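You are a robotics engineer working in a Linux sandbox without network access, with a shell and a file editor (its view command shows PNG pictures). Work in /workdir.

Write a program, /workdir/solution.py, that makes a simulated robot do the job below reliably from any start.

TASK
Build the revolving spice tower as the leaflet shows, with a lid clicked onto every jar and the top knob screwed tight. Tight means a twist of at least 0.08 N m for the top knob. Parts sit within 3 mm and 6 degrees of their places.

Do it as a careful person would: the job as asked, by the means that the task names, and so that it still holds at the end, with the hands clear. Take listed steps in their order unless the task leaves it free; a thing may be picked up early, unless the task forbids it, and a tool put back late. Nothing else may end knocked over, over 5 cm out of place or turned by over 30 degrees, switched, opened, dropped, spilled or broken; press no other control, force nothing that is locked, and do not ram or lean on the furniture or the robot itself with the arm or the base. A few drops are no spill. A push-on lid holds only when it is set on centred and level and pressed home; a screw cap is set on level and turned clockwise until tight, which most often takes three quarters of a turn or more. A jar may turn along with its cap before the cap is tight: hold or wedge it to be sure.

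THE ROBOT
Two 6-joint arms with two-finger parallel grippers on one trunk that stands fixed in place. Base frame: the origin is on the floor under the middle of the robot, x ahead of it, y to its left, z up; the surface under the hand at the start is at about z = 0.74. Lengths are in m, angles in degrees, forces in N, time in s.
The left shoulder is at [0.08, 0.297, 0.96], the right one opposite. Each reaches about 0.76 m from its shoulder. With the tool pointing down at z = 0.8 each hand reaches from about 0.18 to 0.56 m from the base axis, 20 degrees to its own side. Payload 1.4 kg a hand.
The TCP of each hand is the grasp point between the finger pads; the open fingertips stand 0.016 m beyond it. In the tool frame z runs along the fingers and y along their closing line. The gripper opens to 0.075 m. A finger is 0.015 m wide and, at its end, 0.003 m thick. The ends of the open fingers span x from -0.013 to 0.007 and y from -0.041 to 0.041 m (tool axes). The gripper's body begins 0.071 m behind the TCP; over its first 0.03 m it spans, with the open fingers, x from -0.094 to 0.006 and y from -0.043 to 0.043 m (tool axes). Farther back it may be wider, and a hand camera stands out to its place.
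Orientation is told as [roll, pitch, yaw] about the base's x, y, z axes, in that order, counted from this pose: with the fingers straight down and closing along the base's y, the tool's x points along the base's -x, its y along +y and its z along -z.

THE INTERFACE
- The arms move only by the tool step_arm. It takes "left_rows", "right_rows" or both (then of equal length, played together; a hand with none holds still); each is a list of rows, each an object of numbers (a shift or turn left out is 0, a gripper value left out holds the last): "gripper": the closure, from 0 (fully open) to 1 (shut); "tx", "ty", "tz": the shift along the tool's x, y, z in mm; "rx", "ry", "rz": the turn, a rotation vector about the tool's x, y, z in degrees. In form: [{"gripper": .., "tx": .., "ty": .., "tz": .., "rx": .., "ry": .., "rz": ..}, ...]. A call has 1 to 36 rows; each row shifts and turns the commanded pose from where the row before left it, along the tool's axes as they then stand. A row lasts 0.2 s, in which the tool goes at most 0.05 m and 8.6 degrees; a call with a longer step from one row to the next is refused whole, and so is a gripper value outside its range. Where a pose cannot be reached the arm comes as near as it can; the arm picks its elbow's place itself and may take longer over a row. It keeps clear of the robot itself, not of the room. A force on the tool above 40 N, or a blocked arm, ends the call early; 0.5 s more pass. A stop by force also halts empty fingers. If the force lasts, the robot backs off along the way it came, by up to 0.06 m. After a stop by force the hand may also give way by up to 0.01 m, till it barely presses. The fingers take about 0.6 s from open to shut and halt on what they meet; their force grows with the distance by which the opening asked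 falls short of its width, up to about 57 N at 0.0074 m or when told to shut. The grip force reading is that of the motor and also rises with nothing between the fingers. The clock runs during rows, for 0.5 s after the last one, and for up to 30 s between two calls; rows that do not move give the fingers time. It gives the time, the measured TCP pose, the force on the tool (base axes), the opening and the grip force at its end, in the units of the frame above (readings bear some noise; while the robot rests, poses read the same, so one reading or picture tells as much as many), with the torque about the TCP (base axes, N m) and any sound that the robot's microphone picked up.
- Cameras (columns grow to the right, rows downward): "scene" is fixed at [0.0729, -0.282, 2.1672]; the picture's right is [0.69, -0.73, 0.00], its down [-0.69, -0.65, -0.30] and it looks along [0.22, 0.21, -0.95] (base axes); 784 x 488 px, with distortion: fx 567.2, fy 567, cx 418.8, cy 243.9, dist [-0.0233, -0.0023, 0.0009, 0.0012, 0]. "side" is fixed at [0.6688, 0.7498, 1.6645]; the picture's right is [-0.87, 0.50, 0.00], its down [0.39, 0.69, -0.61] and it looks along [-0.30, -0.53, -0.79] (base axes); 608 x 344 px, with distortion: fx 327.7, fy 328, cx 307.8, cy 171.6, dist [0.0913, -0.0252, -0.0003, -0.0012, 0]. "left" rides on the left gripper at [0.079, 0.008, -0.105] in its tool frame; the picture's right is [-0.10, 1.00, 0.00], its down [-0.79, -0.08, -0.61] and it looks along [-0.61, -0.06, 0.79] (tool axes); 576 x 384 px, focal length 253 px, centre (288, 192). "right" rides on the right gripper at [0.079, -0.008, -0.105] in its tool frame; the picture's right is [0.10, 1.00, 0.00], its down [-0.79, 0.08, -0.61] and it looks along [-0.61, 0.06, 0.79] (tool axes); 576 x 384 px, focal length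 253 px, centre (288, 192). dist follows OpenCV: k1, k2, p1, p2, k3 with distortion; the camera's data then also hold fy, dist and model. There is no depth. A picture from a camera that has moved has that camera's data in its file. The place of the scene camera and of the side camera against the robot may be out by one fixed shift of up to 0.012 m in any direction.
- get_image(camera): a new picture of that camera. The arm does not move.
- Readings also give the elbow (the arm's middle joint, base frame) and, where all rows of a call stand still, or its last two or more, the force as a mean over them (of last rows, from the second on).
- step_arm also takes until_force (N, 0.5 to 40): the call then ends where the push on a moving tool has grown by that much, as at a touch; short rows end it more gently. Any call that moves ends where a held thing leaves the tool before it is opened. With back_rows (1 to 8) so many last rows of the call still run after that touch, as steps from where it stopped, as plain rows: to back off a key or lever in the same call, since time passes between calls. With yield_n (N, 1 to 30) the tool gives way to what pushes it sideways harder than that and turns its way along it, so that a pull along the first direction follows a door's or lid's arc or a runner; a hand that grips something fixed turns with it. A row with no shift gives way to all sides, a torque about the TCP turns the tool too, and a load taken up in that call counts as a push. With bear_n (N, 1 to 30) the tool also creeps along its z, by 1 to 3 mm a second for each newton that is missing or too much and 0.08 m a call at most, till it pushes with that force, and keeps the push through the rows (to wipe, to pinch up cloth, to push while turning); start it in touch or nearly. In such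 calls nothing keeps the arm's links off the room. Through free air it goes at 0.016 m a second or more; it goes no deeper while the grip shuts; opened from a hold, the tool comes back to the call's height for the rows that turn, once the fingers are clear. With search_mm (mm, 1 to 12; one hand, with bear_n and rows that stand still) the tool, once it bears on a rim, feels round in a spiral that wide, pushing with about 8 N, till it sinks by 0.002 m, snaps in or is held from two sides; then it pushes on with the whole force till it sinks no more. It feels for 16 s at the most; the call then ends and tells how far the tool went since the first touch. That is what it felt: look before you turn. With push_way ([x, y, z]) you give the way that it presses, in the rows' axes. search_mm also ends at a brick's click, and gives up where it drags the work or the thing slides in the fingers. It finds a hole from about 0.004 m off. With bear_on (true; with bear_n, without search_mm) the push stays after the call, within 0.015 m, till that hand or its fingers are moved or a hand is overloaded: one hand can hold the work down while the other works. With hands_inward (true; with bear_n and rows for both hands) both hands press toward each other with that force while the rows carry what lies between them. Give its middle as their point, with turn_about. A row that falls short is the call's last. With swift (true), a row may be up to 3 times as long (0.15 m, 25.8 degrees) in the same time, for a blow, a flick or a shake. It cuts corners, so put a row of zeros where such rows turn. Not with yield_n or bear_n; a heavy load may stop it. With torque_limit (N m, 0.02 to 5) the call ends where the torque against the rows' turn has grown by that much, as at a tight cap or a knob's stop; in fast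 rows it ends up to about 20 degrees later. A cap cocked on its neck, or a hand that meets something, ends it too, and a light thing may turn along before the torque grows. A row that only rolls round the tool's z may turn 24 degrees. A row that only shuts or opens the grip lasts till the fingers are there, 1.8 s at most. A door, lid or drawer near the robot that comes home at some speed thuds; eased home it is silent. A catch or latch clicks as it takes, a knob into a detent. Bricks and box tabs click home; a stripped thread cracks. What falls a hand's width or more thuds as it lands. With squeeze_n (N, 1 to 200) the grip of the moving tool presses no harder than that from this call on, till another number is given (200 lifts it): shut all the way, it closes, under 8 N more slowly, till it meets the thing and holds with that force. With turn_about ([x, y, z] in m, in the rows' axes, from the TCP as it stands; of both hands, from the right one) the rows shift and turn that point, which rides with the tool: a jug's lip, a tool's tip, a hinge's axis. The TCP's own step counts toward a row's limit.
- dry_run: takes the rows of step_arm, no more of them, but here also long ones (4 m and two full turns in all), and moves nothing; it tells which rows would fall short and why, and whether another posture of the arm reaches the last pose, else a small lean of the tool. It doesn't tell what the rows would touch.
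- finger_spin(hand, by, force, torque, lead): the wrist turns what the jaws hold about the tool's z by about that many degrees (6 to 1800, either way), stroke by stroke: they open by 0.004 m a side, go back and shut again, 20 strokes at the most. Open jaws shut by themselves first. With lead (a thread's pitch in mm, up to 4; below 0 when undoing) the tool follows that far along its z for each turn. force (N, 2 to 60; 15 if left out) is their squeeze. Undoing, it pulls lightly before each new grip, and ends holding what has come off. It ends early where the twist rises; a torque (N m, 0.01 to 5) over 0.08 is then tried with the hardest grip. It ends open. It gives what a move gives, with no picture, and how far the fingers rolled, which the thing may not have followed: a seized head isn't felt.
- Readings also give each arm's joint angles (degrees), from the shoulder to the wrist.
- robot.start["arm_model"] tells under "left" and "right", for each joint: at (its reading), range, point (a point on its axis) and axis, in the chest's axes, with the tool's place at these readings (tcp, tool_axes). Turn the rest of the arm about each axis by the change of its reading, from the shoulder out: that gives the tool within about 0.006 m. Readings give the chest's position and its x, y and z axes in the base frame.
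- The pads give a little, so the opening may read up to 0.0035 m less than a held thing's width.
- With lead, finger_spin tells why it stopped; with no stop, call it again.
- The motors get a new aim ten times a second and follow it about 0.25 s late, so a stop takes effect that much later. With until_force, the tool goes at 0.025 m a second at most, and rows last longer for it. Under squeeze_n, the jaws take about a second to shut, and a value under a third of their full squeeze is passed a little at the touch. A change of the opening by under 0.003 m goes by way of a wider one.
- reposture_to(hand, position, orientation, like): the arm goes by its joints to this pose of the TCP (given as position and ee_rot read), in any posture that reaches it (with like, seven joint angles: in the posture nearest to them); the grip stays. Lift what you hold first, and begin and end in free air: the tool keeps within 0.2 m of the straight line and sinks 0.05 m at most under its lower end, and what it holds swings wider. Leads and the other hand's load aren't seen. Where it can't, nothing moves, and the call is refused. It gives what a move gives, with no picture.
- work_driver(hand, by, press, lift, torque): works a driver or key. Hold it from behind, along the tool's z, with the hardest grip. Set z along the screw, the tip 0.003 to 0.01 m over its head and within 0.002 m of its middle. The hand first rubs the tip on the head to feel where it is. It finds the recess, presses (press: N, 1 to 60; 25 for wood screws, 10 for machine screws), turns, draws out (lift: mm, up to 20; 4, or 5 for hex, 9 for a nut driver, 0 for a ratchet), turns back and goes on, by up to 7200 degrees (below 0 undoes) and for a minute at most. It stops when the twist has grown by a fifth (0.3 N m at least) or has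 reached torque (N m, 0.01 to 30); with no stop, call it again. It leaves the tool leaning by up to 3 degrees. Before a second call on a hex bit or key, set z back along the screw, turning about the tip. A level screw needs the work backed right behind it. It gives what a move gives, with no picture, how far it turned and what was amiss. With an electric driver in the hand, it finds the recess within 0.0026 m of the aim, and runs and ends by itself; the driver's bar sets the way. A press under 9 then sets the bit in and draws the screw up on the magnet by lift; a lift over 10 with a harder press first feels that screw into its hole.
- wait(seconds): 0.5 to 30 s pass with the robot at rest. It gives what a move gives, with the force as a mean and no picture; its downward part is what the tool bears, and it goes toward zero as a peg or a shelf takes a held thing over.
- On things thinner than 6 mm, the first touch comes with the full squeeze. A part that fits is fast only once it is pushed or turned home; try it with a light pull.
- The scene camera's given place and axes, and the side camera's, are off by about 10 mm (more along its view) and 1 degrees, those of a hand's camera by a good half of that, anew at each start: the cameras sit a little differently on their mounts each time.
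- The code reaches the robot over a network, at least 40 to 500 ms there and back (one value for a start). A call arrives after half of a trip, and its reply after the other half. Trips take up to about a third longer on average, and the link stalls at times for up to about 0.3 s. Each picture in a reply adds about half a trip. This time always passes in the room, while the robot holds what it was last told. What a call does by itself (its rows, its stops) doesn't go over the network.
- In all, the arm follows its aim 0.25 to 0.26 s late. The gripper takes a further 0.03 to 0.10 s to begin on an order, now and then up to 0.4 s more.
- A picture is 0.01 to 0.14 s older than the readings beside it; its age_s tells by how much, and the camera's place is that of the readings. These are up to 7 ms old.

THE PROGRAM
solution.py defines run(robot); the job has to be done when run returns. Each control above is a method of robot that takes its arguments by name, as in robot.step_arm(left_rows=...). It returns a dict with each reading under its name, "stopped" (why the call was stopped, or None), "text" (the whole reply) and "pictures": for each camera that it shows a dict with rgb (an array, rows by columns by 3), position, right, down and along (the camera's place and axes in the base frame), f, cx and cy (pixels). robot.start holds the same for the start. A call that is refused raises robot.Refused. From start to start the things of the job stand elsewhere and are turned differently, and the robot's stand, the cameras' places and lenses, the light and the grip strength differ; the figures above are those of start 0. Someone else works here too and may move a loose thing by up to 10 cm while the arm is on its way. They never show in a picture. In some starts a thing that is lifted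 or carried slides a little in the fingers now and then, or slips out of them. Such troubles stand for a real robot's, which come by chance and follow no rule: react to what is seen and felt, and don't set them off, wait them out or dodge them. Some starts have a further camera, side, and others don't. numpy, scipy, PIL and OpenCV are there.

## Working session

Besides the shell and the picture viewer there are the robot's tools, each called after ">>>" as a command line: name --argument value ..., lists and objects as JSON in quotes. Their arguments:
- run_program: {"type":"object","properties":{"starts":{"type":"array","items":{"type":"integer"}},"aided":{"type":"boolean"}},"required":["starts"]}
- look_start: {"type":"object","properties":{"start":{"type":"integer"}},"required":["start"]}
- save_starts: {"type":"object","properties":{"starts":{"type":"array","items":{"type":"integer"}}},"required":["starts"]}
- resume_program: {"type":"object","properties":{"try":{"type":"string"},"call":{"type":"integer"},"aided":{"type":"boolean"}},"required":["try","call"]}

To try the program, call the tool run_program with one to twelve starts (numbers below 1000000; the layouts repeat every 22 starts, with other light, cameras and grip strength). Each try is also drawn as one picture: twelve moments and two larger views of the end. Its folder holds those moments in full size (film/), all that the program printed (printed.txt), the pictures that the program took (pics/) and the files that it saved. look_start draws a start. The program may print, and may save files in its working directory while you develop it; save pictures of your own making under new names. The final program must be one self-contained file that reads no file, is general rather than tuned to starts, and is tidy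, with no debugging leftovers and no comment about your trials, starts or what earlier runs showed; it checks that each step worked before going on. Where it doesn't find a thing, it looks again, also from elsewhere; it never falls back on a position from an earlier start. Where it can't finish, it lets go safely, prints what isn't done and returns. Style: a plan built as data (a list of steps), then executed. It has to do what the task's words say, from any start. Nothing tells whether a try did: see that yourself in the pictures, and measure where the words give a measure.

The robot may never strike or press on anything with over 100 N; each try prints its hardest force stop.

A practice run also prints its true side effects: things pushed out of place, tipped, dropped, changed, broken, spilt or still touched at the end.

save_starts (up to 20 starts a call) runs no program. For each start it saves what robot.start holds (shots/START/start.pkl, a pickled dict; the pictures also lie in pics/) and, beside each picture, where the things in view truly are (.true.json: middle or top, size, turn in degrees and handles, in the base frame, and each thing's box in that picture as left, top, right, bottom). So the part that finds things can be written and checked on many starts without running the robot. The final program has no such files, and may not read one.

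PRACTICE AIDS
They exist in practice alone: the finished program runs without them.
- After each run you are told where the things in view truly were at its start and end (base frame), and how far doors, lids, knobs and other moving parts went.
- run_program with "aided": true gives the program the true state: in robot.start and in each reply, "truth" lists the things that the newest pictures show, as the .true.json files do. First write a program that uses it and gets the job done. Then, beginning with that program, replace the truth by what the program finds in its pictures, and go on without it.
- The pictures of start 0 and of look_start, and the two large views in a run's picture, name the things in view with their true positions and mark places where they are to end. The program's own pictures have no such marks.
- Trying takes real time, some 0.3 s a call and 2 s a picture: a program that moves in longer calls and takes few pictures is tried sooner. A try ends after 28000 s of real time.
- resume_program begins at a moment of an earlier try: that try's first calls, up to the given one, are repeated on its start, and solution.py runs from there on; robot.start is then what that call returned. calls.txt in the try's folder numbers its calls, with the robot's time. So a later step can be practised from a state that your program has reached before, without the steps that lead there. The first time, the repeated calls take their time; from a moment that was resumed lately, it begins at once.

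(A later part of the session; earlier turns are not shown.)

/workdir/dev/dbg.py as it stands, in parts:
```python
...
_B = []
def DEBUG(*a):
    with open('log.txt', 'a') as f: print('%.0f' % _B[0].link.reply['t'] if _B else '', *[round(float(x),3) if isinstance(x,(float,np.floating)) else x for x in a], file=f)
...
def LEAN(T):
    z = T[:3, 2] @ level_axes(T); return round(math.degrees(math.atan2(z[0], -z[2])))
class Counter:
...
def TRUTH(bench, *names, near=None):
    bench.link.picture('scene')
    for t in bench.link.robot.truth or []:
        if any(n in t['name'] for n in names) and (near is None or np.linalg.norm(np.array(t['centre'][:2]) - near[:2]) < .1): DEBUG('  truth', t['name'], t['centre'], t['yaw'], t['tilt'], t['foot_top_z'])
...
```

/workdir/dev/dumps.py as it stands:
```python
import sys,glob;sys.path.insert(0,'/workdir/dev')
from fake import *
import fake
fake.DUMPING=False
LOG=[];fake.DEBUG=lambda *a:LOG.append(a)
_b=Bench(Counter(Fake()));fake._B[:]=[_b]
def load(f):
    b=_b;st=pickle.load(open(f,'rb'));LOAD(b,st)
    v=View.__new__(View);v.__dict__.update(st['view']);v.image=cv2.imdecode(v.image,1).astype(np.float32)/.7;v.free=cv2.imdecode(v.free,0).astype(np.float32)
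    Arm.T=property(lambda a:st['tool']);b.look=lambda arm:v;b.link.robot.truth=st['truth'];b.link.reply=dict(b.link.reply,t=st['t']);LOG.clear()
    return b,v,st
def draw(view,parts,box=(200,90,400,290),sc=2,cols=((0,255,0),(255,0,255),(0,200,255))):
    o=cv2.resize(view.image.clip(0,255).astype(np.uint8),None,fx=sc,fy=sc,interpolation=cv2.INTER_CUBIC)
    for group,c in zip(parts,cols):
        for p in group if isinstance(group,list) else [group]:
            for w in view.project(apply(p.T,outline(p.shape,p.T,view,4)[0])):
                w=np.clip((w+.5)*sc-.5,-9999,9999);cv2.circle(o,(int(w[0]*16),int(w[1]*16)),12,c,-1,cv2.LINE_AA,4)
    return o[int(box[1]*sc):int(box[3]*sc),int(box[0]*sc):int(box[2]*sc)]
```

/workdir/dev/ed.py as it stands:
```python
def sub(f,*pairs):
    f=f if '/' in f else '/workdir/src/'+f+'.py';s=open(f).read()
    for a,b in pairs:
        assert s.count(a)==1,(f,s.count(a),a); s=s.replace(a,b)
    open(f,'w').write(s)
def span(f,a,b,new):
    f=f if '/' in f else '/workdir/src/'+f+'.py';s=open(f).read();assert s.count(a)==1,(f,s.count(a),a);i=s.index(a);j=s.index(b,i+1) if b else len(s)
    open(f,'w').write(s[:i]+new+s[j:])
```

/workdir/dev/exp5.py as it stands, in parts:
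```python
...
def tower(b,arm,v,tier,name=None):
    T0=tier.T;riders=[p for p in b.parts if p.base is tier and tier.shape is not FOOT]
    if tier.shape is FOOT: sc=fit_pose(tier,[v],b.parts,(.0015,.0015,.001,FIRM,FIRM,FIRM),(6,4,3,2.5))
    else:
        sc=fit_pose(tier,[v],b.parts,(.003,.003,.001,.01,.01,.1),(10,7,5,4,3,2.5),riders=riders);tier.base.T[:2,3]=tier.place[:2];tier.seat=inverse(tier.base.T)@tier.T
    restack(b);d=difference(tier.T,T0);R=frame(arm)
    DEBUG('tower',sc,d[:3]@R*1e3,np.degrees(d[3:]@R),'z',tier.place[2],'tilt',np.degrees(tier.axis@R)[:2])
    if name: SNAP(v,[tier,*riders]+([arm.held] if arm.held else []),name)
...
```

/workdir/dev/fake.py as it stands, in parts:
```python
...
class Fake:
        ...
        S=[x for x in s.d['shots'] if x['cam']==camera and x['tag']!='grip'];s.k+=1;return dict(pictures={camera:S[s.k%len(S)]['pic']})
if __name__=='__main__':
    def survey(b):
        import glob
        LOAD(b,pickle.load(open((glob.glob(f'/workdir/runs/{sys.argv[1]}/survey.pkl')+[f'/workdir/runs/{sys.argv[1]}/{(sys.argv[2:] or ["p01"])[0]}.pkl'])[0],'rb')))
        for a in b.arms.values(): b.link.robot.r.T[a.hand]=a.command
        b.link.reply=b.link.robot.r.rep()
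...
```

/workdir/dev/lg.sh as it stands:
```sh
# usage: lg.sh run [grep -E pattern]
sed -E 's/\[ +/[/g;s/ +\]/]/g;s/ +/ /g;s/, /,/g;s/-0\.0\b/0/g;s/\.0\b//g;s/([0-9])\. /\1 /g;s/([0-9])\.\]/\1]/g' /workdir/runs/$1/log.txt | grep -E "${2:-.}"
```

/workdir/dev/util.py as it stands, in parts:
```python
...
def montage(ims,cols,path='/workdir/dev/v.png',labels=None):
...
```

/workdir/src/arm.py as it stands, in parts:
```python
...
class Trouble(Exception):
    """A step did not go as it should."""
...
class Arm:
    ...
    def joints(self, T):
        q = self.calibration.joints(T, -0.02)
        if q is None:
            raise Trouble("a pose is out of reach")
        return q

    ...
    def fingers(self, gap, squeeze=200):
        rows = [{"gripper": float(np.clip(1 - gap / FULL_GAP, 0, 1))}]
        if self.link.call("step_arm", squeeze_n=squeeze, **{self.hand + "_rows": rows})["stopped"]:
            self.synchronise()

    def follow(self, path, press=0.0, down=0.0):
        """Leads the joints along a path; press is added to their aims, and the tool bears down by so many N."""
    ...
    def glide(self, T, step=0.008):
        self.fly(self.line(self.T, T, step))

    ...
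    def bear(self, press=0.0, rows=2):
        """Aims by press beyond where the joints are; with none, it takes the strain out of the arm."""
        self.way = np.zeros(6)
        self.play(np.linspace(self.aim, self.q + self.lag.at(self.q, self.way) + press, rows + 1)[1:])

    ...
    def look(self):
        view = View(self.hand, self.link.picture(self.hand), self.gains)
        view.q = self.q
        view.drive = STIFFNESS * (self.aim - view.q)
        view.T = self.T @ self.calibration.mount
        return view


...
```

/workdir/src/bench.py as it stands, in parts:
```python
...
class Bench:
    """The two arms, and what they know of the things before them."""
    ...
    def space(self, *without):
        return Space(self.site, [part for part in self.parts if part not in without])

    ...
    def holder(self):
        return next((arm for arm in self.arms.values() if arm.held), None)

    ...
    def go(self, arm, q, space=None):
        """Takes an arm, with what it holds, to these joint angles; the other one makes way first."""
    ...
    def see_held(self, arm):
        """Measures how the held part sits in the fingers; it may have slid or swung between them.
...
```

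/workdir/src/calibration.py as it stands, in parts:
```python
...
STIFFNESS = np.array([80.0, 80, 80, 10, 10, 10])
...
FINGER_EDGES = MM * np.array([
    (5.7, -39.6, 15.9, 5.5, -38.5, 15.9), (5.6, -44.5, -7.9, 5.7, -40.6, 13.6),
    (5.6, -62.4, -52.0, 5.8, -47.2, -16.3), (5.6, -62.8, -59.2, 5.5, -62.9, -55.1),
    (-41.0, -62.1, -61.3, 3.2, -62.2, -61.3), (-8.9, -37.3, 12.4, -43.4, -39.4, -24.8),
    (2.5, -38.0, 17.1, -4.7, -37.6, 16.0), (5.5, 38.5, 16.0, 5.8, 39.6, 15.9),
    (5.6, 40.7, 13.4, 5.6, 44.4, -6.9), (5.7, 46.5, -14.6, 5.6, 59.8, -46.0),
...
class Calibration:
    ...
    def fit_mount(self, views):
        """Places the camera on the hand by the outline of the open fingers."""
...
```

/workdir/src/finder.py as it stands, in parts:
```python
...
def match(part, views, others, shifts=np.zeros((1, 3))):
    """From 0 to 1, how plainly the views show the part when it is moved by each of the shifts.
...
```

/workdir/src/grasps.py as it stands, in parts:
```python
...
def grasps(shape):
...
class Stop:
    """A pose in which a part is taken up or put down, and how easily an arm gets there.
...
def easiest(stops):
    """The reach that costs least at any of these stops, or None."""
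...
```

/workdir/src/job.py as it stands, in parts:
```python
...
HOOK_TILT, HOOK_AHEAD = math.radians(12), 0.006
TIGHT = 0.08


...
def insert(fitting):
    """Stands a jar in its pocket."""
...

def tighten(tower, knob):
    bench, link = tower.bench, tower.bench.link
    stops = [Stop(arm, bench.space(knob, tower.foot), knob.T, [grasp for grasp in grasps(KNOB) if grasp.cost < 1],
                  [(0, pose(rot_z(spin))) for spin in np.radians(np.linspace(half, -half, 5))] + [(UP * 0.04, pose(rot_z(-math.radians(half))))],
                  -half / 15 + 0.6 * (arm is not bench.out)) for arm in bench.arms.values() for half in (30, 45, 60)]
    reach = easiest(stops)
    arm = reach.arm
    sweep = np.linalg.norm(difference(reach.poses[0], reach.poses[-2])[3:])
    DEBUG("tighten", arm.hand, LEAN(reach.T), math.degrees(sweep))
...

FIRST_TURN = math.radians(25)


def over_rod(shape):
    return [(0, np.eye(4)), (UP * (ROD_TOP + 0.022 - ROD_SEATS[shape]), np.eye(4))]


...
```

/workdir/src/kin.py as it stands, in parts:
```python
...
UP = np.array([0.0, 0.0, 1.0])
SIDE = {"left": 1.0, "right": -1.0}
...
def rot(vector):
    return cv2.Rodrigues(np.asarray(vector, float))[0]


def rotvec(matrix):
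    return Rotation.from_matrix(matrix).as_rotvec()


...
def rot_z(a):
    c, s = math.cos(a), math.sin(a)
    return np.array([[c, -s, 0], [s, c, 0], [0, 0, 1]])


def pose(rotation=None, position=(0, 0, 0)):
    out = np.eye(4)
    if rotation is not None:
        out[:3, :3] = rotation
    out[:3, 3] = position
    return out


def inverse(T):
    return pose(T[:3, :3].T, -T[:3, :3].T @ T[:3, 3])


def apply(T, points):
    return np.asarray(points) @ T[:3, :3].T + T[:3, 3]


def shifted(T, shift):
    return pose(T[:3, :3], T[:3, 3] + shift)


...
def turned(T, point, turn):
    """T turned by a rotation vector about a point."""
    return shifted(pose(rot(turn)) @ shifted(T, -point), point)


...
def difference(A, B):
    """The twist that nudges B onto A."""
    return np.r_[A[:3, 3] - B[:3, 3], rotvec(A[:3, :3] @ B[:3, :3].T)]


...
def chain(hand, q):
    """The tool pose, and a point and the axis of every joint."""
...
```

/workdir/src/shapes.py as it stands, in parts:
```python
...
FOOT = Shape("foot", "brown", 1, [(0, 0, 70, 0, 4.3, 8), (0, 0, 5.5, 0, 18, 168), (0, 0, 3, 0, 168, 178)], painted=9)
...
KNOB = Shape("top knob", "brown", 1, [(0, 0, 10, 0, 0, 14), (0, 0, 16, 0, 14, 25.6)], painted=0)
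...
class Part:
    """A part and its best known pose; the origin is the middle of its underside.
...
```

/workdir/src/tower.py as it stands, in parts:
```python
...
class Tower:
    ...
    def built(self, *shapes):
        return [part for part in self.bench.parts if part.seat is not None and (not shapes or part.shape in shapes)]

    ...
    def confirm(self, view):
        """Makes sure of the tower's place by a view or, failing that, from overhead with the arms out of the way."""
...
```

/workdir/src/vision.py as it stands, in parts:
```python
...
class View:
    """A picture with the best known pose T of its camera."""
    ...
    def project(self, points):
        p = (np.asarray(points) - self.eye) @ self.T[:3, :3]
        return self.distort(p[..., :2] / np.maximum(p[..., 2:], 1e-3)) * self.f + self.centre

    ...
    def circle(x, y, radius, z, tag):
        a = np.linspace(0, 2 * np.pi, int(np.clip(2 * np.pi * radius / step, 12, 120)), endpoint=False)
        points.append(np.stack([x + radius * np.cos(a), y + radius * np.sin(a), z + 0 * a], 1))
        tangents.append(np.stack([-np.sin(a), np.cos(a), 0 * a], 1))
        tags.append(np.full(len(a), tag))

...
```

```bash
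cd /workdir && cat > /tmp/e.py <<'EOF'
import sys;sys.path.insert(0,'/workdir/dev')
from ed import *
span('job','def tighten(tower, knob):','def over_rod(shape):','''def knob_stroke(bench, knob):
    """The reach for as long a clockwise stroke on the knob as an arm can make."""
    place, options = shifted(knob.T, UP * 0.002), [grasp for grasp in grasps(KNOB) if grasp.cost < 1]
    stops = []
    for arm, half in itertools.product(bench.arms.values(), np.radians([30, 45, 60])):
        turns = [pose(rot_z(angle)) for angle in np.linspace(half, -half, 5)]
        way = [(0, T) for T in turns] + [(UP * 0.04, turns[-1])]
        stops.append(Stop(arm, bench.space(knob, *bench.built(FOOT)), place, options, way, 0.6 * (arm is not bench.out) - 4 * half))
    if (reach := easiest(stops)) is None:
        raise Trouble("no arm can turn the top knob")
    return reach


def tighten(tower, knob):
    """Turns the knob down stroke by stroke, with a grip so light that it slips before the foot turns along.

    Each stroke begins with a short twist in a firm grip, which tells whether the knob is tight by now.
    """
    bench, reach = tower.bench, knob_stroke(tower.bench, knob)
    arm, expected = reach.arm, knob.place
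    bench.go(arm, arm.joints(reach.above))
    arm.fingers(reach.gap)
    tower.confirm(bench.look(arm))
    first, *_, last, above = (shifted(T, knob.place - expected) for T in reach.poses)
    sweep = difference(first, last)[5]
    path = [arm.joints(turned(first, knob.place, -UP * angle)) for angle in np.linspace(0, sweep, round(sweep / 0.09))]

    def twist(leg):
        arm.follow(leg, down=3)
        return bench.link.reply[arm.hand + "_moment"][2] - MOMENT_DOUBT

    arm.glide(last)
    for _ in range(round(8 * math.tau / sweep)):
        arm.follow(path[::-1])
        arm.fingers(0, 18)
        gripped = abs(arm.gap - reach.grasp.width) < 0.003
        knob.fast = gripped and twist(path[:2]) > TIGHT and twist(path[1:3]) > TIGHT
        if gripped and not knob.fast:
            arm.fingers(0, 4)
            arm.follow(path[2:], down=1.5)
        arm.bear()
        arm.fingers(reach.gap)
        DEBUG("stroke", _, gripped, bench.link.reply[arm.hand + "_moment"][2])
        if knob.fast or not gripped:
            break
    arm.glide(shifted(arm.T, (above - last)[:3, 3]))
    TRUTH(bench, "foot")
    if not knob.fast:
        tower.check(knob, bench.look(arm))
        raise Trouble("the top knob is not tight")


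''')
sub('job',('TIGHT = 0.08\n','FIRST_TURN = math.radians(25)\nTIGHT, MOMENT_DOUBT = 0.08, 0.15\n'))
EOF
python3 /tmp/e.py
cat > dev/h3.py <<'EOF'
from dumps import *
# rerun see_held on dumps; list big changes
t0=time.time();n=0
for f in sorted(glob.glob('/workdir/runs/%s*/d*_held.pkl'%sys.argv[1])):
    b,v,st=load(f);p=b.holder.held;fake.SNAP=lambda *a:0
    s0=match(p,[v],b.space(p).parts)[0]
    b.see_held(b.holder);l=LOG[-1];n+=1
    if np.abs(l[2]).max()>3 or l[1]<.4: print(f[21:-9],p.shape.name,round(s0,2),round(l[1],2),l[2],l[3])
print(n,time.time()-t0)
EOF
python3 dev/h3.py 019
```

```text
rt44/d0510 red lid 0.4 0.4 [0.6 1.1 0. ] err [ 5. -3. -1.] 12/12
rt44/d1052 yellow lid 0.17 0.55 [  3.8   1.3 -17.8] 
rt44/d1058 yellow lid 0.45 0.81 [-4.6  0.2 24.3] 
rt44/d1083 yellow lid 0.28 0.6 [  6.1   1.9 -25.7] 
rt44/d1089 yellow lid 0.51 0.81 [-5.1  0.6 27. ] 
rt44/d1095 yellow lid 0.16 0.57 [  4.1   0.8 -23.1] 
rt44/d1118 yellow lid 0.29 0.55 [-2.8 -0.9  9.4] 
rt45/d0182 large jar 0.1 0.7 [ 2.3 -4.5 -0. ] err [5. 0. 0.] 12/12
rt45/d0275 large jar 0.44 0.33 [ 0.1  0.2 -0. ] err [7. 2. 1.] 12/12
rt45/d0655 red lid 0.3 0.34 [0.3 0.7 0. ] err [ 7. -7.  2.] 14/12
rt45/d0662 red lid 0.34 0.31 [ 0.2  0.6 -0. ] err [8. 1. 4.] 7/12
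rt45/d0923 small jar 0.36 0.39 [ 0.1 -0.1 -0. ] err [ 8.  2. -1.] 12/12
rt45/d0967 small jar 0.38 0.69 [-1.2  1.   3.7] err [ 6. -5. -0.] 0/4
rt45/d1053 small jar 0.35 0.4 [ 0.1 -0.1 -0. ] err [8. 1. 1.] 12/12
rt45/d1476 yellow lid 0.06 0.47 [-7.3 -1.8 26. ] 
rt45/d1480 yellow lid 0.1 0.36 [-0.8 -2.8  0. ] 
rt45/d1494 yellow lid 0.22 0.65 [  7.7   8.6 -24.4] 
rt45/d1525 yellow lid 0.29 0.33 [0.7 0.8 0. ] 
rt47/d0927 small jar 0.22 0.23 [-0.1 -0.2  0. ] err [-1. -0.  0.] 12/12
rt48/d0222 large jar 0.4 0.37 [0.1 0.4 0. ] err [ 2. -0. -0.] 12/12
rt48/d0731 small jar 0.3 0.38 [ 2.5 -0.7  0.9] err [-1. -1.  0.] 12/11
rt48/d0924 small jar 0.34 0.37 [ 0.2  0.1 -0.1] err [ 2. -0. -0.] 12/12
rt48/d1109 yellow lid 0.33 0.57 [-5.  -3.8 15.3] 
rt54/d0290 large jar 0.36 0.37 [-0.  -0.3  0. ] err [-0.  2. -0.] 9/11
rt54/d0591 red lid 0.3 0.51 [-5.4 -3.6 15. ] err [1. 3. 3.] 12/27
rt54/d1048 yellow lid 0.36 0.39 [ 0.1  0.2 -0. ] 
rt58/d0162 large jar 0.11 0.39 [-0.8 -3.1  0. ] err [ 0.  5. -1.] 1/1
rt58/d0164 large jar 0.17 0.09 [ 0.3  3.  -0. ] err [ 1.  8. -1.] 12/12
rt58/d0341 large jar 0.21 0.67 [ 3.3 -3.  -0.1] err [-11.   6.   3.] 15/14
rt58/d0452 large jar 0.16 0.3 [ 0.1 -1.  -0. ] err [-11.  15.   1.] 1/1
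rt58/d0457 large jar 0.09 0.12 [ 0.  0. -0.] err [-1.  5.  2.] 10/12
rt58/d0468 large jar 0.15 0.14 [ 0. -0. -0.] err [-0.  5.  2.] 2/1
rt58/d0498 large jar 0.14 0.14 [ 0.1 -0.  -0. ] err [-1.  5.  3.] 10/12
rt58/d0508 large jar 0.12 0.16 [ 0.   0.7 -0. ] err [-1.  6.  1.] 3/0
rt58/d0520 large jar 0.19 0.26 [ 0.  -0.4 -0. ] err [-1.  6.  1.] 3/1
rt58/d0531 large jar 0.23 0.19 [ 0.  -0.2 -0. ] err [-1.  4.  1.] 4/1
rt58/d0542 large jar 0.24 0.15 [ 0.  -0.2 -0. ] err [-1.  6.  2.] 3/1
rt58/d0558 large jar 0.34 0.28 [ 0.   0.2 -0. ] err [-4. 10. -2.] 3/0
rt58/d0575 large jar 0.31 0.38 [-0.1 -2.3 -0. ] err [-9. 12.  2.] 1/0
rt58/d0580 large jar 0.34 0.34 [ 0.1 -0.  -0. ] err [-7.  7.  3.] 13/13
261 35.46336841583252
```

```bash
cd /workdir && cat > dev/h4.py <<'EOF'
from dumps import *
import util
ims=[];L=[]
for a in sys.argv[1:]:
    r,t=a.split('/');f=glob.glob('/workdir/runs/*%s/d%04d_held.pkl'%(r,int(t)))[-1]
    b,v,st=load(f);p=b.holder.held;fake.SNAP=lambda *a:0;p0=Part(p.shape,p.T)
    b.see_held(b.holder);l=LOG[-1];c=v.project(p0.middle)
    ims.append(draw(v,[p0,p],(int(c[0]-80),int(c[1]-80),int(c[0]-80)+160,int(c[1]-80)+160),2.5));L.append(a+' '+b.holder.hand+' %d'%LEAN(st['tool']))
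util.montage(ims,4,labels=L)
EOF
python3 dev/h4.py 58/162 58/164 58/341 58/457 44/1052 44/1058 44/1083 44/1118 45/1476 45/1480 48/1109 54/591; cat dev/util.py | head -30
```

```text
import sys,pickle,glob,json,numpy as np,cv2
sys.path.insert(0,'/workdir/src')
from PIL import Image
np.set_printoptions(precision=3,suppress=True,linewidth=220)
def montage(ims,cols,path='/workdir/dev/v.png',labels=None):
    h=max(i.shape[0] for i in ims);w=max(i.shape[1] for i in ims)
    rows=(len(ims)+cols-1)//cols
    W=np.zeros((rows*h,cols*w,3),np.uint8)
    for k,i in enumerate(ims):
        i=np.ascontiguousarray(np.clip(i,0,255).astype(np.uint8))
        if i.ndim==2:i=np.dstack([i]*3)
        i=i.copy()
        if labels: cv2.putText(i,str(labels[k]),(3,13),0,0.45,(0,255,0),1)
        W[(k//cols)*h:(k//cols)*h+i.shape[0],(k%cols)*w:(k%cols)*w+i.shape[1]]=i
    Image.fromarray(W).save(path)
def crop(im,u,v,r,z,gamma=1,ry=None):
    ry=ry or r
    M=np.array([[z,0,-(u-r)*z],[0,z,-(v-ry)*z]],float)
    o=cv2.warpAffine(im,M,(int(2*r*z),int(2*ry*z)),flags=cv2.INTER_CUBIC)
    return (255*(o/255.)**gamma).astype(np.uint8)
def load(run): return pickle.load(open(f'/workdir/runs/{run}/data.pkl','rb'))
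def plot(series,w=520,h=300,title='',ylim=None):
    im=np.full((h,w,3),255,np.uint8);cols=[(0,0,0),(220,0,0),(0,150,0),(0,0,220),(200,120,0),(160,0,160),(0,160,160)]
    ys=np.concatenate([s[1] for s in series]);xs=np.concatenate([s[0] for s in series]);lo,hi=ylim or (ys.min(),ys.max()+1e-9)
    f=lambda x,y:(int(35+(x-xs.min())/(np.ptp(xs)+1e-9)*(w-45)),int(h-10-(y-lo)/(hi-lo)*(h-30)))
    for y in np.linspace(lo,hi,5): cv2.line(im,f(xs.min(),y),f(xs.max(),y),(225,225,225));cv2.putText(im,'%.1f'%y,(0,f(0,y)[1]),0,.35,(0,0,0))
    for k,(x,y) in enumerate(series):
        P=[f(a,b) for a,b in zip(x,y)];cv2.polylines(im,[np.array(P)],False,cols[k%7],1,cv2.LINE_AA)
        for p in P:cv2.circle(im,p,2,cols[k%7],-1)
    cv2.putText(im,title,(40,12),0,.45,(0,0,0));return im
```

View /workdir/dev/v.png

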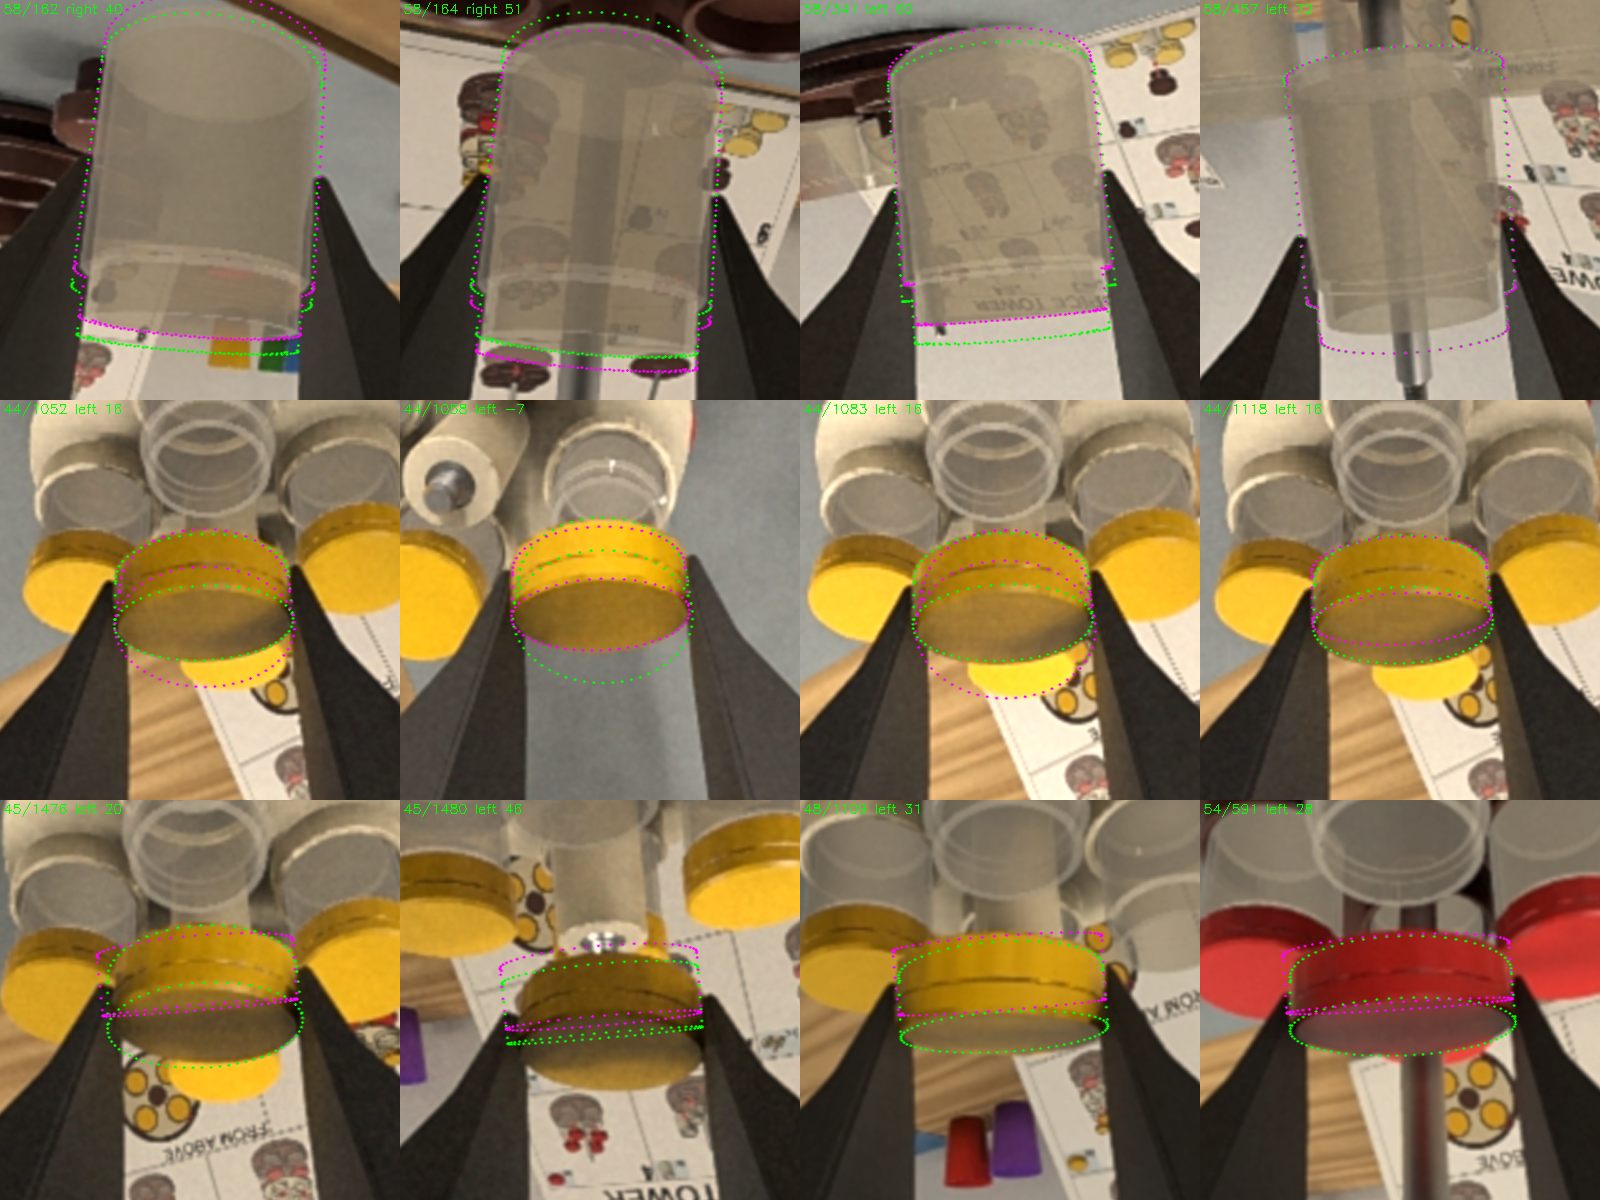

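```bash
cd /workdir && ls runs/019_start58/pics | head -50 | tr '\n' ' '; cat runs/019_start58/pics/$(ls runs/019_start58/pics | grep json | sed -n 6p); echo; head -30 runs/019_start58/calls.txt | cut -c1-150; for r in 44 45 47 48 54 58; do grep survey runs/019_start$r/log.txt; done; cat dev/s3.py
```

```text
000_left.json 000_left.png 000_right.json 000_right.png 000_scene.json 000_scene.png 000_side.json 000_side.png 007_scene.json 007_scene.png 009_left.json 009_left.png 012_left.json 012_left.png 014_left.json 014_left.png 017_left.json 017_left.png 019_left.json 019_left.png 022_left.json 022_left.png 024_left.json 024_left.png 026_left.json 026_left.png 031_right.json 031_right.png 034_right.json 034_right.png 036_right.json 036_right.png 039_right.json 039_right.png 041_right.json 041_right.png 044_right.json 044_right.png 046_right.json 046_right.png 048_right.json 048_right.png 056_right.json 056_right.png 061_right.json 061_right.png 064_right.json 064_right.png 083_right.json 083_right.png {"position": [0.2857, 0.3271, 1.0826], "right": [-0.4515, 0.8922, -0.0047], "down": [0.7032, 0.3591, 0.6137], "along": [0.5492, 0.2738, -0.7896], "f": 253.4, "cx": 288.0, "cy": 192.0, "age_s": 0.118}
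1 4.6 s step_arm
2 5.5 s reposture_to
3 10.1 s step_arm
4 10.9 s reposture_to
5 11.0 s get_image
6 14.3 s step_arm
7 14.4 s get_image
8 17.3 s step_arm
9 17.4 s get_image
10 19.7 s step_arm
11 19.8 s get_image
12 22.6 s step_arm
13 22.7 s get_image
14 25.4 s step_arm
15 25.5 s get_image
16 28.0 s step_arm
17 28.1 s get_image
18 30.5 s step_arm
19 30.6 s get_image
20 32.7 s step_arm
21 32.8 s get_image
22 40.1 s step_arm
23 40.9 s reposture_to
24 43.7 s step_arm
25 43.8 s get_image
26 46.8 s step_arm
27 46.9 s get_image
28 49.4 s step_arm
29 49.4 s get_image
30 51.9 s step_arm
69 survey 17 21 0.281
85 survey 17 21 0.273
75 survey 17 21 0.287
76 survey 17 21 0.27
70 survey 17 21 0.3
70 survey 17 21 0.288
import os;os.environ['MODS']='kin shapes vision calibration survey finder'
from s2 import *
runs=sorted(x.split('/')[-2] for x in glob.glob('/workdir/runs/005_*/data.pkl'))
if len(sys.argv)>1: runs=[r for r in runs if r.split('start')[1] in sys.argv[1:]]
ims=[];acc={}
for run in runs:
    t=time.time();d,views,cals=prep(run)
    mat=find_mat(views[0]);sv=Survey(views,cals,mat);S=sv.begin(views[0]);site=Site(views[0],mat)
    for v in views: site.cover_leaflet(v)
    find_parts.results=[]
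    parts=find_parts(site,views,[s for s in SHAPES for _ in range(s.count)])
    slack={};slack.update({p:site.slack(p) for p in parts});S=sv.polish(slack,(4,3,2.5));dims(acc,S,.4)
    W=truth_frame(d,parts);bad=[];E=[]
    for tr in d['start']['truth']:
        c=apply(W,tr['centre']);P=[p for p in parts if p.shape is NAMES[tr['name']]]
        p=min(P,key=lambda p:np.linalg.norm(p.middle-c)) if P else None
        e=(p.middle-c)*1e3 if p else np.full(3,999);dt=np.degrees(np.arccos(p.axis[2].clip(-1,1)))-tr['tilt'] if p else 0;E.append(e)
        if np.linalg.norm(e)>2.5 or abs(dt)>3: bad.append((tr['name'],tr['tilt'],e.round().tolist(),round(dt)))
    rival=max([(sc-min([p.score for p in parts if overlap(p,q)] or [0]),q.shape.name) for sc,q in find_parts.results if not any(overlap(p,q) and p.shape is q.shape for p in parts) and any(overlap(p,q) for p in parts)])
    ghost=max([(sc,q.shape.name+str((q.middle-site.middle).round(2))) for sc,q in find_parts.results if not any(overlap(p,q) for p in parts)] or [(0,'')])
    low=min(parts,key=lambda p:p.score)
    print(run[4:],len(parts),'q%.2f'%quality(S),'low %.2f'%low.score,low.shape.name,'rival %.2f %s'%rival,'ghost %.2f %s'%ghost,bad,round(time.time()-t),flush=True)
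    for p in parts:
        if p.shape is KNOB:
            v=min([v for v in views if v.shows(v.project(p.middle[None]))[0]],key=lambda v:np.linalg.norm(v.eye-p.middle)*(1+unit(v.eye-p.middle)[2]**4));r=.03*v.f[0]/np.linalg.norm(v.eye-p.middle)*1.2
            ims.append(overlay(v,[(KNOB,p.T)],*v.project(p.middle),r,120/r))
    pickle.dump((site.leaflet,[(v.T,v.camera) for v in views]),open('/tmp/leaf%s.pkl'%run[-2:],'wb'))

for k in (2,3,4,10,12,14): ims.append(cv2.resize(views[k].image*(.5+.5*views[k].free[...,None]),(240,160)))
montage(ims,6)
```

```bash
cd /workdir && ls shots | tr '\n' ' '; ls shots/14/pics; python3 -c "
import json;d=json.load(open('shots/14/pics/000_scene.true.json'));print(type(d));print(str(d)[:700])"
cat > dev/sv.py <<'EOF'
# replays a run's survey offline
import sys,glob,json;sys.path.insert(0,'/workdir/dev')
from fake import *
import fake,util
fake.DUMPING=False;LOG=[];fake.DEBUG=lambda *a:LOG.append(a)
def pic(f): d=json.load(open(f));d['rgb']=np.array(Image.open(f[:-4]+'png').convert('RGB'));return d
def truth(run):
    n=int(run.split('start')[1])%22;f=glob.glob('/workdir/shots/%d/pics/*scene.true.json'%n)
    d=json.load(open(f[0]));return d if isinstance(d,list) else [v for v in d.values() if isinstance(v,list)][0]
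def replay(run):
    D='/workdir/runs/'+run;F=sorted(f for f in glob.glob(D+'/pics/*.json') if 'true' not in f);L=[]
    F.sort(key=lambda f:int(os.path.basename(f).split('_')[0]))
    with open(D+'/lag.pkl','rb') as f:
        try:
            while len(L)<40: L.append(pickle.load(f))
        except EOFError: pass
    r=Fake();r.start=dict(r.start);b=Bench(Counter(r));fake._B[:]=[b];b.V=[]
    b.link.picture=lambda c:pic([f for f in F if c in f][1]);b.park=lambda *a:0
    def tour(arm,space,sights):
        out=[]
        for f in [f for f in F if arm.hand in os.path.basename(f)][1:9]:
            v=View(arm.hand,pic(f));e=lambda l:np.linalg.norm(apply(chain(arm.hand,l[2])[0],arm.calibration.mount[:3,3])-v.eye)
            l=min([l for l in L if l[0]==arm.hand][:9],key=e);v.q=l[2];v.drive=STIFFNESS*(l[3]-l[2]);out.append(v)
        M=np.mean([inverse(chain(arm.hand,v.q)[0])@v.T for v in out],0);arm.calibration.mount=arm.given=pose(rot(rotvec(M[:3,:3])),M[:3,3]);b.V+=out
        return out
    b.tour=tour
    return b
def report(b,run):
    T=truth(run);P=[];Q=[]
    for p in b.parts:
        t=min(T,key=lambda t:np.linalg.norm(np.array(t['centre'])-p.middle))
        if np.linalg.norm(t['centre']-p.middle)<.035:P.append(p.middle);Q.append(t['centre'])
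    P,Q=np.array(P),np.array(Q);R=Rotation.align_vectors(Q-Q.mean(0),P-P.mean(0))[0];res=(Q-Q.mean(0)-R.apply(P-P.mean(0)))*1e3
    print(run,len(b.parts),len(P),'shift',((Q-P).mean(0)*1e3).round(1),'rot',R.as_rotvec(degrees=True).round(2),'res',res.std(0).round(1),np.abs(res).max().round(1))
    for a in b.arms.values():
        c=a.calibration;print('  ',a.hand,'mount',(c.mount[:3,3]*1e3).round(1),(difference(c.mount,a.given)*[1e3,1e3,1e3,57.3,57.3,57.3]).round(1),'z',((c.values-c.USUAL)/c.SPREAD).round(1))
if __name__=='__main__':
    for run in sys.argv[1:]:
        b=replay(run);b.survey();report(b,run)
EOF
python3 dev/sv.py 019_start{44,45,47,48,54,58}
```

```text
0 1 10 11 12 13 14 15 16 17 18 19 2 20 21 3 4 5 6 7 8 9 000_left.json
000_left.png
000_left.true.json
000_right.json
000_right.png
000_right.true.json
000_scene.json
000_scene.png
000_scene.true.json
000_side.json
000_side.png
000_side.true.json
<class 'dict'>
{'time_s': 0.0, 'things': [{'name': 'spice tower foot', 'centre': [0.59, -0.11, 0.838], 'size': [0.14, 0.14, 0.178], 'yaw': -90.0, 'tilt': 0, 'foot_top_z': [0.749, 0.927], 'box': [391, 184, 457, 248]}, {'name': 'large carousel', 'centre': [0.628, 0.075, 0.764], 'size': [0.146, 0.146, 0.03], 'yaw': -90.0, 'tilt': 0, 'foot_top_z': [0.749, 0.779], 'box': [341, 118, 407, 182]}, {'name': 'large spice jar', 'centre': [0.444, 0.175, 0.776], 'size': [0.044, 0.044, 0.055], 'yaw': 70.0, 'tilt': 0, 'foot_top_z': [0.749, 0.804], 'box': [266, 160, 292, 188]}, {'name': 'large spice jar', 'centre': [0.385, 0.062, 0.771], 'size': [0.044, 0.044, 0.055], 'yaw': 45.0, 'tilt': 13, 'foot_top_z': [0.737, 0.805], 
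019_start44 21 16 shift [ 4.7 -4.5 -0.2] rot [-0.03 -0.02 -0.23] res [0.4 0.3 0.1] 1.0
   left mount [  79.5   10.7 -100.1] [ 0.4  3.8  4.5 -0.1  0.8 -0.2] z [ 0.4  0.2  0.3  0.6  1.2 -1.1  0.1  0.   0.3  0.7 -0.  -0.2  0.7  0.   0.   1.  -0.  -0.2  0.3  0.1 -0.2 -0.  -1.4 -0.  -0.2 -0.2 -0.2]
   right mount [  81.7   -7.1 -109.1] [ 1.2  0.4 -5.  -0.3 -0.3 -0.2] z [-0.1  0.2  0.1  0.3 -0.4  2.9  0.   0.   1.3  0.4  0.2  0.   0.6  0.   0.   0.4  0.1 -0.   0.1 -0.2 -0.3  0.1 -1.5 -0.   0.   0.2 -0.2]
019_start45 21 16 shift [ 8.1 -2.7 -0.1] rot [-0.03 -0.   -0.24] res [0.3 0.3 0.3] 0.7
   left mount [ 65.    6.7 -97.5] [-13.9  -0.8   6.6   0.1   0.1  -0.1] z [ 0.   0.1 -1.9  1.8  0.4 -0.7  0.1  1.5 -1.3  0.5  0.  -1.1  0.7  0.  -0.1  0.7  0.  -0.9  0.2  0.  -1.2  0.2 -0.8 -0.  -0.3  0.3 -0.7]
   right mount [  77.8  -13.5 -109.1] [-2.3 -4.6 -5.1  0.4  0.2 -0.3] z [ 0.5 -0.2 -0.3  0.9  0.6  0.1  0.   0.4  0.3  0.1  0.1 -0.2  0.3 -0.  -0.   0.2  0.1 -0.2  0.3  0.2 -0.5 -0.  -0.8  0.   0.4  0.  -0.2]
019_start47 21 16 shift [-0.6  0.1 -0.2] rot [-0.01 -0.02  0.36] res [0.3 0.4 0.2] 0.7
   left mount [  78.     3.6 -104. ] [-0.9 -4.6  0.7  0.1 -0.4  0.1] z [ 0.   0.4 -0.1  0.6 -0.6 -1.2  0.   0.5  0.4  0.7  0.3 -0.   0.6  0.  -0.   0.8  0.3 -0.   1.   0.1 -0.3 -0.1 -1.6 -0.   0.3 -0.4 -0.4]
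   right mount [  75.5   -5.8 -108.1] [-3.3  2.7 -4.  -0.4  0.4 -0.6] z [ 0.1  0.2 -0.  -0.6  0.7  1.5  0.   0.2  0.2 -0.   0.3 -0.4  0.5  0.  -0.  -0.   0.3 -0.3 -1.1 -0.1 -0.1  0.1 -1.6  0.  -0.1 -0.5  0. ]
019_start48 21 16 shift [ 1.8 -0.1 -0.2] rot [-0.02 -0.05  0.05] res [0.3 0.4 0.2] 1.0
   left mount [ 65.2   6.7 -88. ] [-14.5  -0.4  16.8  -0.2  -0.3  -0.7] z [ 0.4  0.3  0.2 -0.5  1.   0.9  0.   0.3  0.3  0.3  0.2  0.1  0.1  0.   0.   0.6  0.2  0.1 -0.7  0.1  0.2  0.1 -1.5 -0.  -0.1  0.4 -0.1]
   right mount [  78.9   -7.5 -103.9] [-1.2 -0.8  0.2  0.2  0.3  0.7] z [-0.4  0.  -0.5  1.1 -0.6  0.4  0.   0.8  0.2  0.2  0.1 -0.8  0.5  0.  -0.   0.4  0.1 -0.7  0.9 -0.2 -0.6 -0.1 -1.2 -0.  -0.  -0.1 -0.1]
019_start54 21 16 shift [-2.4  3.  -0.3] rot [-0.05  0.04  0.91] res [0.3 0.2 0.3] 0.7
   left mount [ 74.6  13.3 -97.9] [-4.7  6.1  6.7  0.3  0.8 -0.3] z [ 0.9  0.5 -0.4 -0.3  0.3 -0.2  0.  -0.4 -0.1  0.2  0.  -0.3  0.5  0.  -0.   0.2  0.  -0.2 -0.2  0.1 -0.2  0.  -1.4 -0.  -0.5 -0.1 -0. ]
   right mount [  83.2  -11.9 -105.4] [ 3.3 -4.9 -1.2  0.3  0.3  0. ] z [-0.6  0.2 -0.6  1.1  0.8  0.4 -0.1 -0.3  1.4  0.1 -0.2 -0.3 -0.9  0.  -0.   0.2 -0.1 -0.3  0.4  0.2 -0.7  0.1 -1.3 -0.  -0.6 -0.2 -0. ]
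019_start58 21 16 shift [-2.2 11.1 -0.2] rot [-0.02 -0.02  1.4 ] res [0.4 0.5 0.2] 1.1
   left mount [ 77.6   5.7 -99.9] [-1.9 -1.3  4.9 -0.3  0.6  0.2] z [ 1.2 -0.  -0.6 -1.8 -0.8 -1.   0.1  1.5  0.6 -0.7 -0.4  0.3  1.  -0.  -0.  -0.8 -0.3  0.2 -1.2  0.5 -0.1  0.2 -1.4 -0.   0.   0.5  0.1]
   right mount [ 67.7   3.2 -90.1] [-12.6   9.8  13.9   0.1  -0.3  -0.2] z [-1.   0.4 -1.4  1.8  0.7 -0.1  0.1  1.9 -1.   0.4 -0.1 -0.3  1.1  0.  -0.   1.1 -0.1 -0.2  1.2  0.1 -1.1 -0.1 -1.7 -0.  -0.2  0.6  1. ]
```

```bash
cd /workdir && cat > dev/sv2.py <<'EOF'
from sv import *
ims=[];Ls=[]
for a in sys.argv[1:]:
    run,h=a.split('/');b=replay(run);arm=b.arms[h];V=b.tour(arm,0,0);arm.calibration.fit_mount(V)
    v=copy.copy(V[0]);v.T=arm.calibration.mount;im=np.mean([x.image for x in V],0);im=(255*(im/255)**.5).astype(np.uint8)
    o=cv2.resize(im,None,fx=2,fy=2,interpolation=cv2.INTER_CUBIC)
    for e in FINGER_EDGES*(1,SIDE[h],1):
        for w in v.project(np.linspace(*e,8)):
            w=np.clip(w*2+.5,-9999,9999);cv2.circle(o,(int(w[0]*16),int(w[1]*16)),16,(0,255,0),-1,cv2.LINE_AA,4)
    ims.append(o[300:,180:980]);Ls.append(a)
util.montage(ims,2,labels=Ls)
EOF
python3 dev/sv2.py 019_start45/left 019_start48/left 019_start58/right 019_start58/left; bash dev/lg.sh 019_start58 | awk '$1>=150 && $1<=250 || $1>=425 && $1<=560' | cut -c1-170
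```

```text
150 rod 0.511 [-0 0.3 0.5 -0]
150 placed large carousel 0 [0 0 0]
150 === saved p02 call 66
150 plan large jar [0.37 -0.14 0.74] [-0 0 1] 2.755 [('right',40,40,40)]
155 hover large jar 0.767 [4.9 0.7 0.9]
158 descend [[-2.5,0.2,-1]]
159 grip 41.8 44
162 held 0.392 [-0.8 -3.1 0] err [0 5 -1] 1/1
164 held 0.09 [0.3 3 -0] err [1 8 -1] 12/12
164 tower 0.729 [5.3 0.9 -1.4 -0.3]
168 descend [[-0.7,1.6,0.1]]
172 hook 0.81 [5.3 1.6 5.9] [-3.4 0.4 -0.8] -> [-4.6 0.5 -6.7]
174 down [-3.2 1.7 2.8]
178 tower 0.735 [-2 -0.9 0.5 -0.7]
178 placed large jar 0.607 [0 -0.1 0]
178 === saved p03 call 84
178 plan large jar [0.45 0.17 0.75] [-0 -0 1] 3.868 [('left',52,52,52)]
178 revolve right 37.369 37.369 32
184 tower 0.713 [-1.4 -0.6 -0.3 -0.4]
191 swept [-2 4.5 -1.4]
196 tower 0.674 [-2.4 0.3 0.9 -10.4]
196 plan large jar [0.45 0.17 0.75] [-0 -0 1] 2.918 [('left',48,48,48)]
211 hover large jar 0.63 [1.6 0.2 0.4]
214 descend [[-0.4,-1.6,0]]
215 grip 42.8 44
218 held 0.51 [0 -1.3 -0] err [-10 7 1] 1/1
221 held 0.41 [0.1 -0 -0] err [-9 6 2] 13/12
221 tower 0.559 [3.7 -0.5 -1.5 2.4]
225 descend [[-0.7,0.7,1.4]]
229 hook 1.05 [5.3 0.7 8.7] [-3.9 0.9 -1] -> [-3.3 2.1 -2.9]
231 down [-0.7 2 7.5]
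234 held 0.431 [0.1 0.1 -0] err [-9 7 3] 1/1
234 tower 0.533 [-2.5 -0.3 -0 -1]
238 descend [[0.3,-2.2,0.8]]
242 hook 1.04 [6.3 -2.2 8] [-1.2 -1.4 -0.1] -> [-1.4 2.5 -1.6]
244 down [-0.2 2 2.4]
248 tower 0.3 [-0.1 0.1 0.8 -0.1]
248 placed large jar 0.238 [-0.3 3 0.1]
248 === saved p04 call 122
248 plan large jar [0.4 0.06 0.74] [-0.23 0 0.97] 4.075 [('left',48,60,48)]
248 revolve right 98.99 60 32
426 tower 0.59 [-0.9 0.9 -0.2 -8.3]
426 plan large jar [0.77 0.32 0.74] [-0 0 1] 4.165 [('left',60,60,60)]
443 hover large jar 0.621 [2.6 0.3 0.8]
447 descend [[2,-0.7,11.5],[-0.8,0.3,-1.7]]
449 grip 41.5 44
452 held 0.301 [0.1 -1 -0] err [-11 15 1] 1/1
457 held 0.118 [0 0 -0] err [-1 5 2] 10/12
457 tower 0.52 [4 -2.5 -0.4 0.2]
461 descend [[-2.2,-0.2,-2.1]]
465 hook 1.45 [3.8 -0.2 7.6] [-2.5 1.1 -1.8] -> [1.9 2.2 3.3]
468 held 0.152 [0 -0 -0] err [-0 5 2] 2/1
468 tower 0.312 [-6.7 1.4 1 0.3]
479 tower 0.676 [-1.3 0.7 1.4 -0.9]
479 tower 0.663 [-0 0 -0.1 -0.1]
488 TROUBLE the tower did not show where it was ['insert','attempts','look','confirm']
488 === saved p05_ call 233
498 held 0.139 [0.1 0 -0] err [-1 5 3] 10/12
498 tower 0.323 [-4.8 1.4 0 0.2]
501 descend [[0.4,0.4,1.2]]
505 hook 1.48 [6.4 0.4 11.1] [-5.4 0.2 -5.3] -> [-4.5 1.6 0.5]
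508 held 0.155 [0 0.7 -0] err [-1 6 1] 3/0
508 tower 0.341 [-3.9 -1.7 -0.3 0.2]
512 descend [[0.1,-2,0]]
516 hook 1.5 [6.1 -2 10] [-3.3 0.9 -2.8] -> [-0.6 0 3.4]
520 held 0.265 [0 -0.4 -0] err [-1 6 1] 3/1
520 tower 0.273 [-3.9 -1.4 -0.6 -0.2]
524 descend [[0,-3,-1.2]]
528 hook 1.52 [4 -3 8.9] [-5.8 3.3 -4] -> [-7.5 2.7 -9.2]
531 held 0.196 [0 -0.2 -0] err [-1 4 1] 4/1
531 tower 0.301 [-0.3 -0.7 -0.2 2.6]
535 descend [[-0.3,-1.4,0.4]]
539 hook 1.48 [7.7 -1.4 10.3] [-1 -0.4 -2.3] -> [2.9 1.1 2.6]
542 held 0.193 [0 -0.2 -0] err [-1 6 2] 3/1
542 tower 0.324 [-3.6 -1.5 -0.6 -0.3]
546 descend [[-0.2,-0.2,0.1]]
550 hook 1.51 [5.8 -0.2 10.1] [-3.3 -1 -2.7] -> [-0.4 0.4 2.7]
553 TROUBLE the large jar does not go into its place ['insert','attempts']
558 held 0.28 [0 0.2 -0] err [-4 10 -2] 3/0
```

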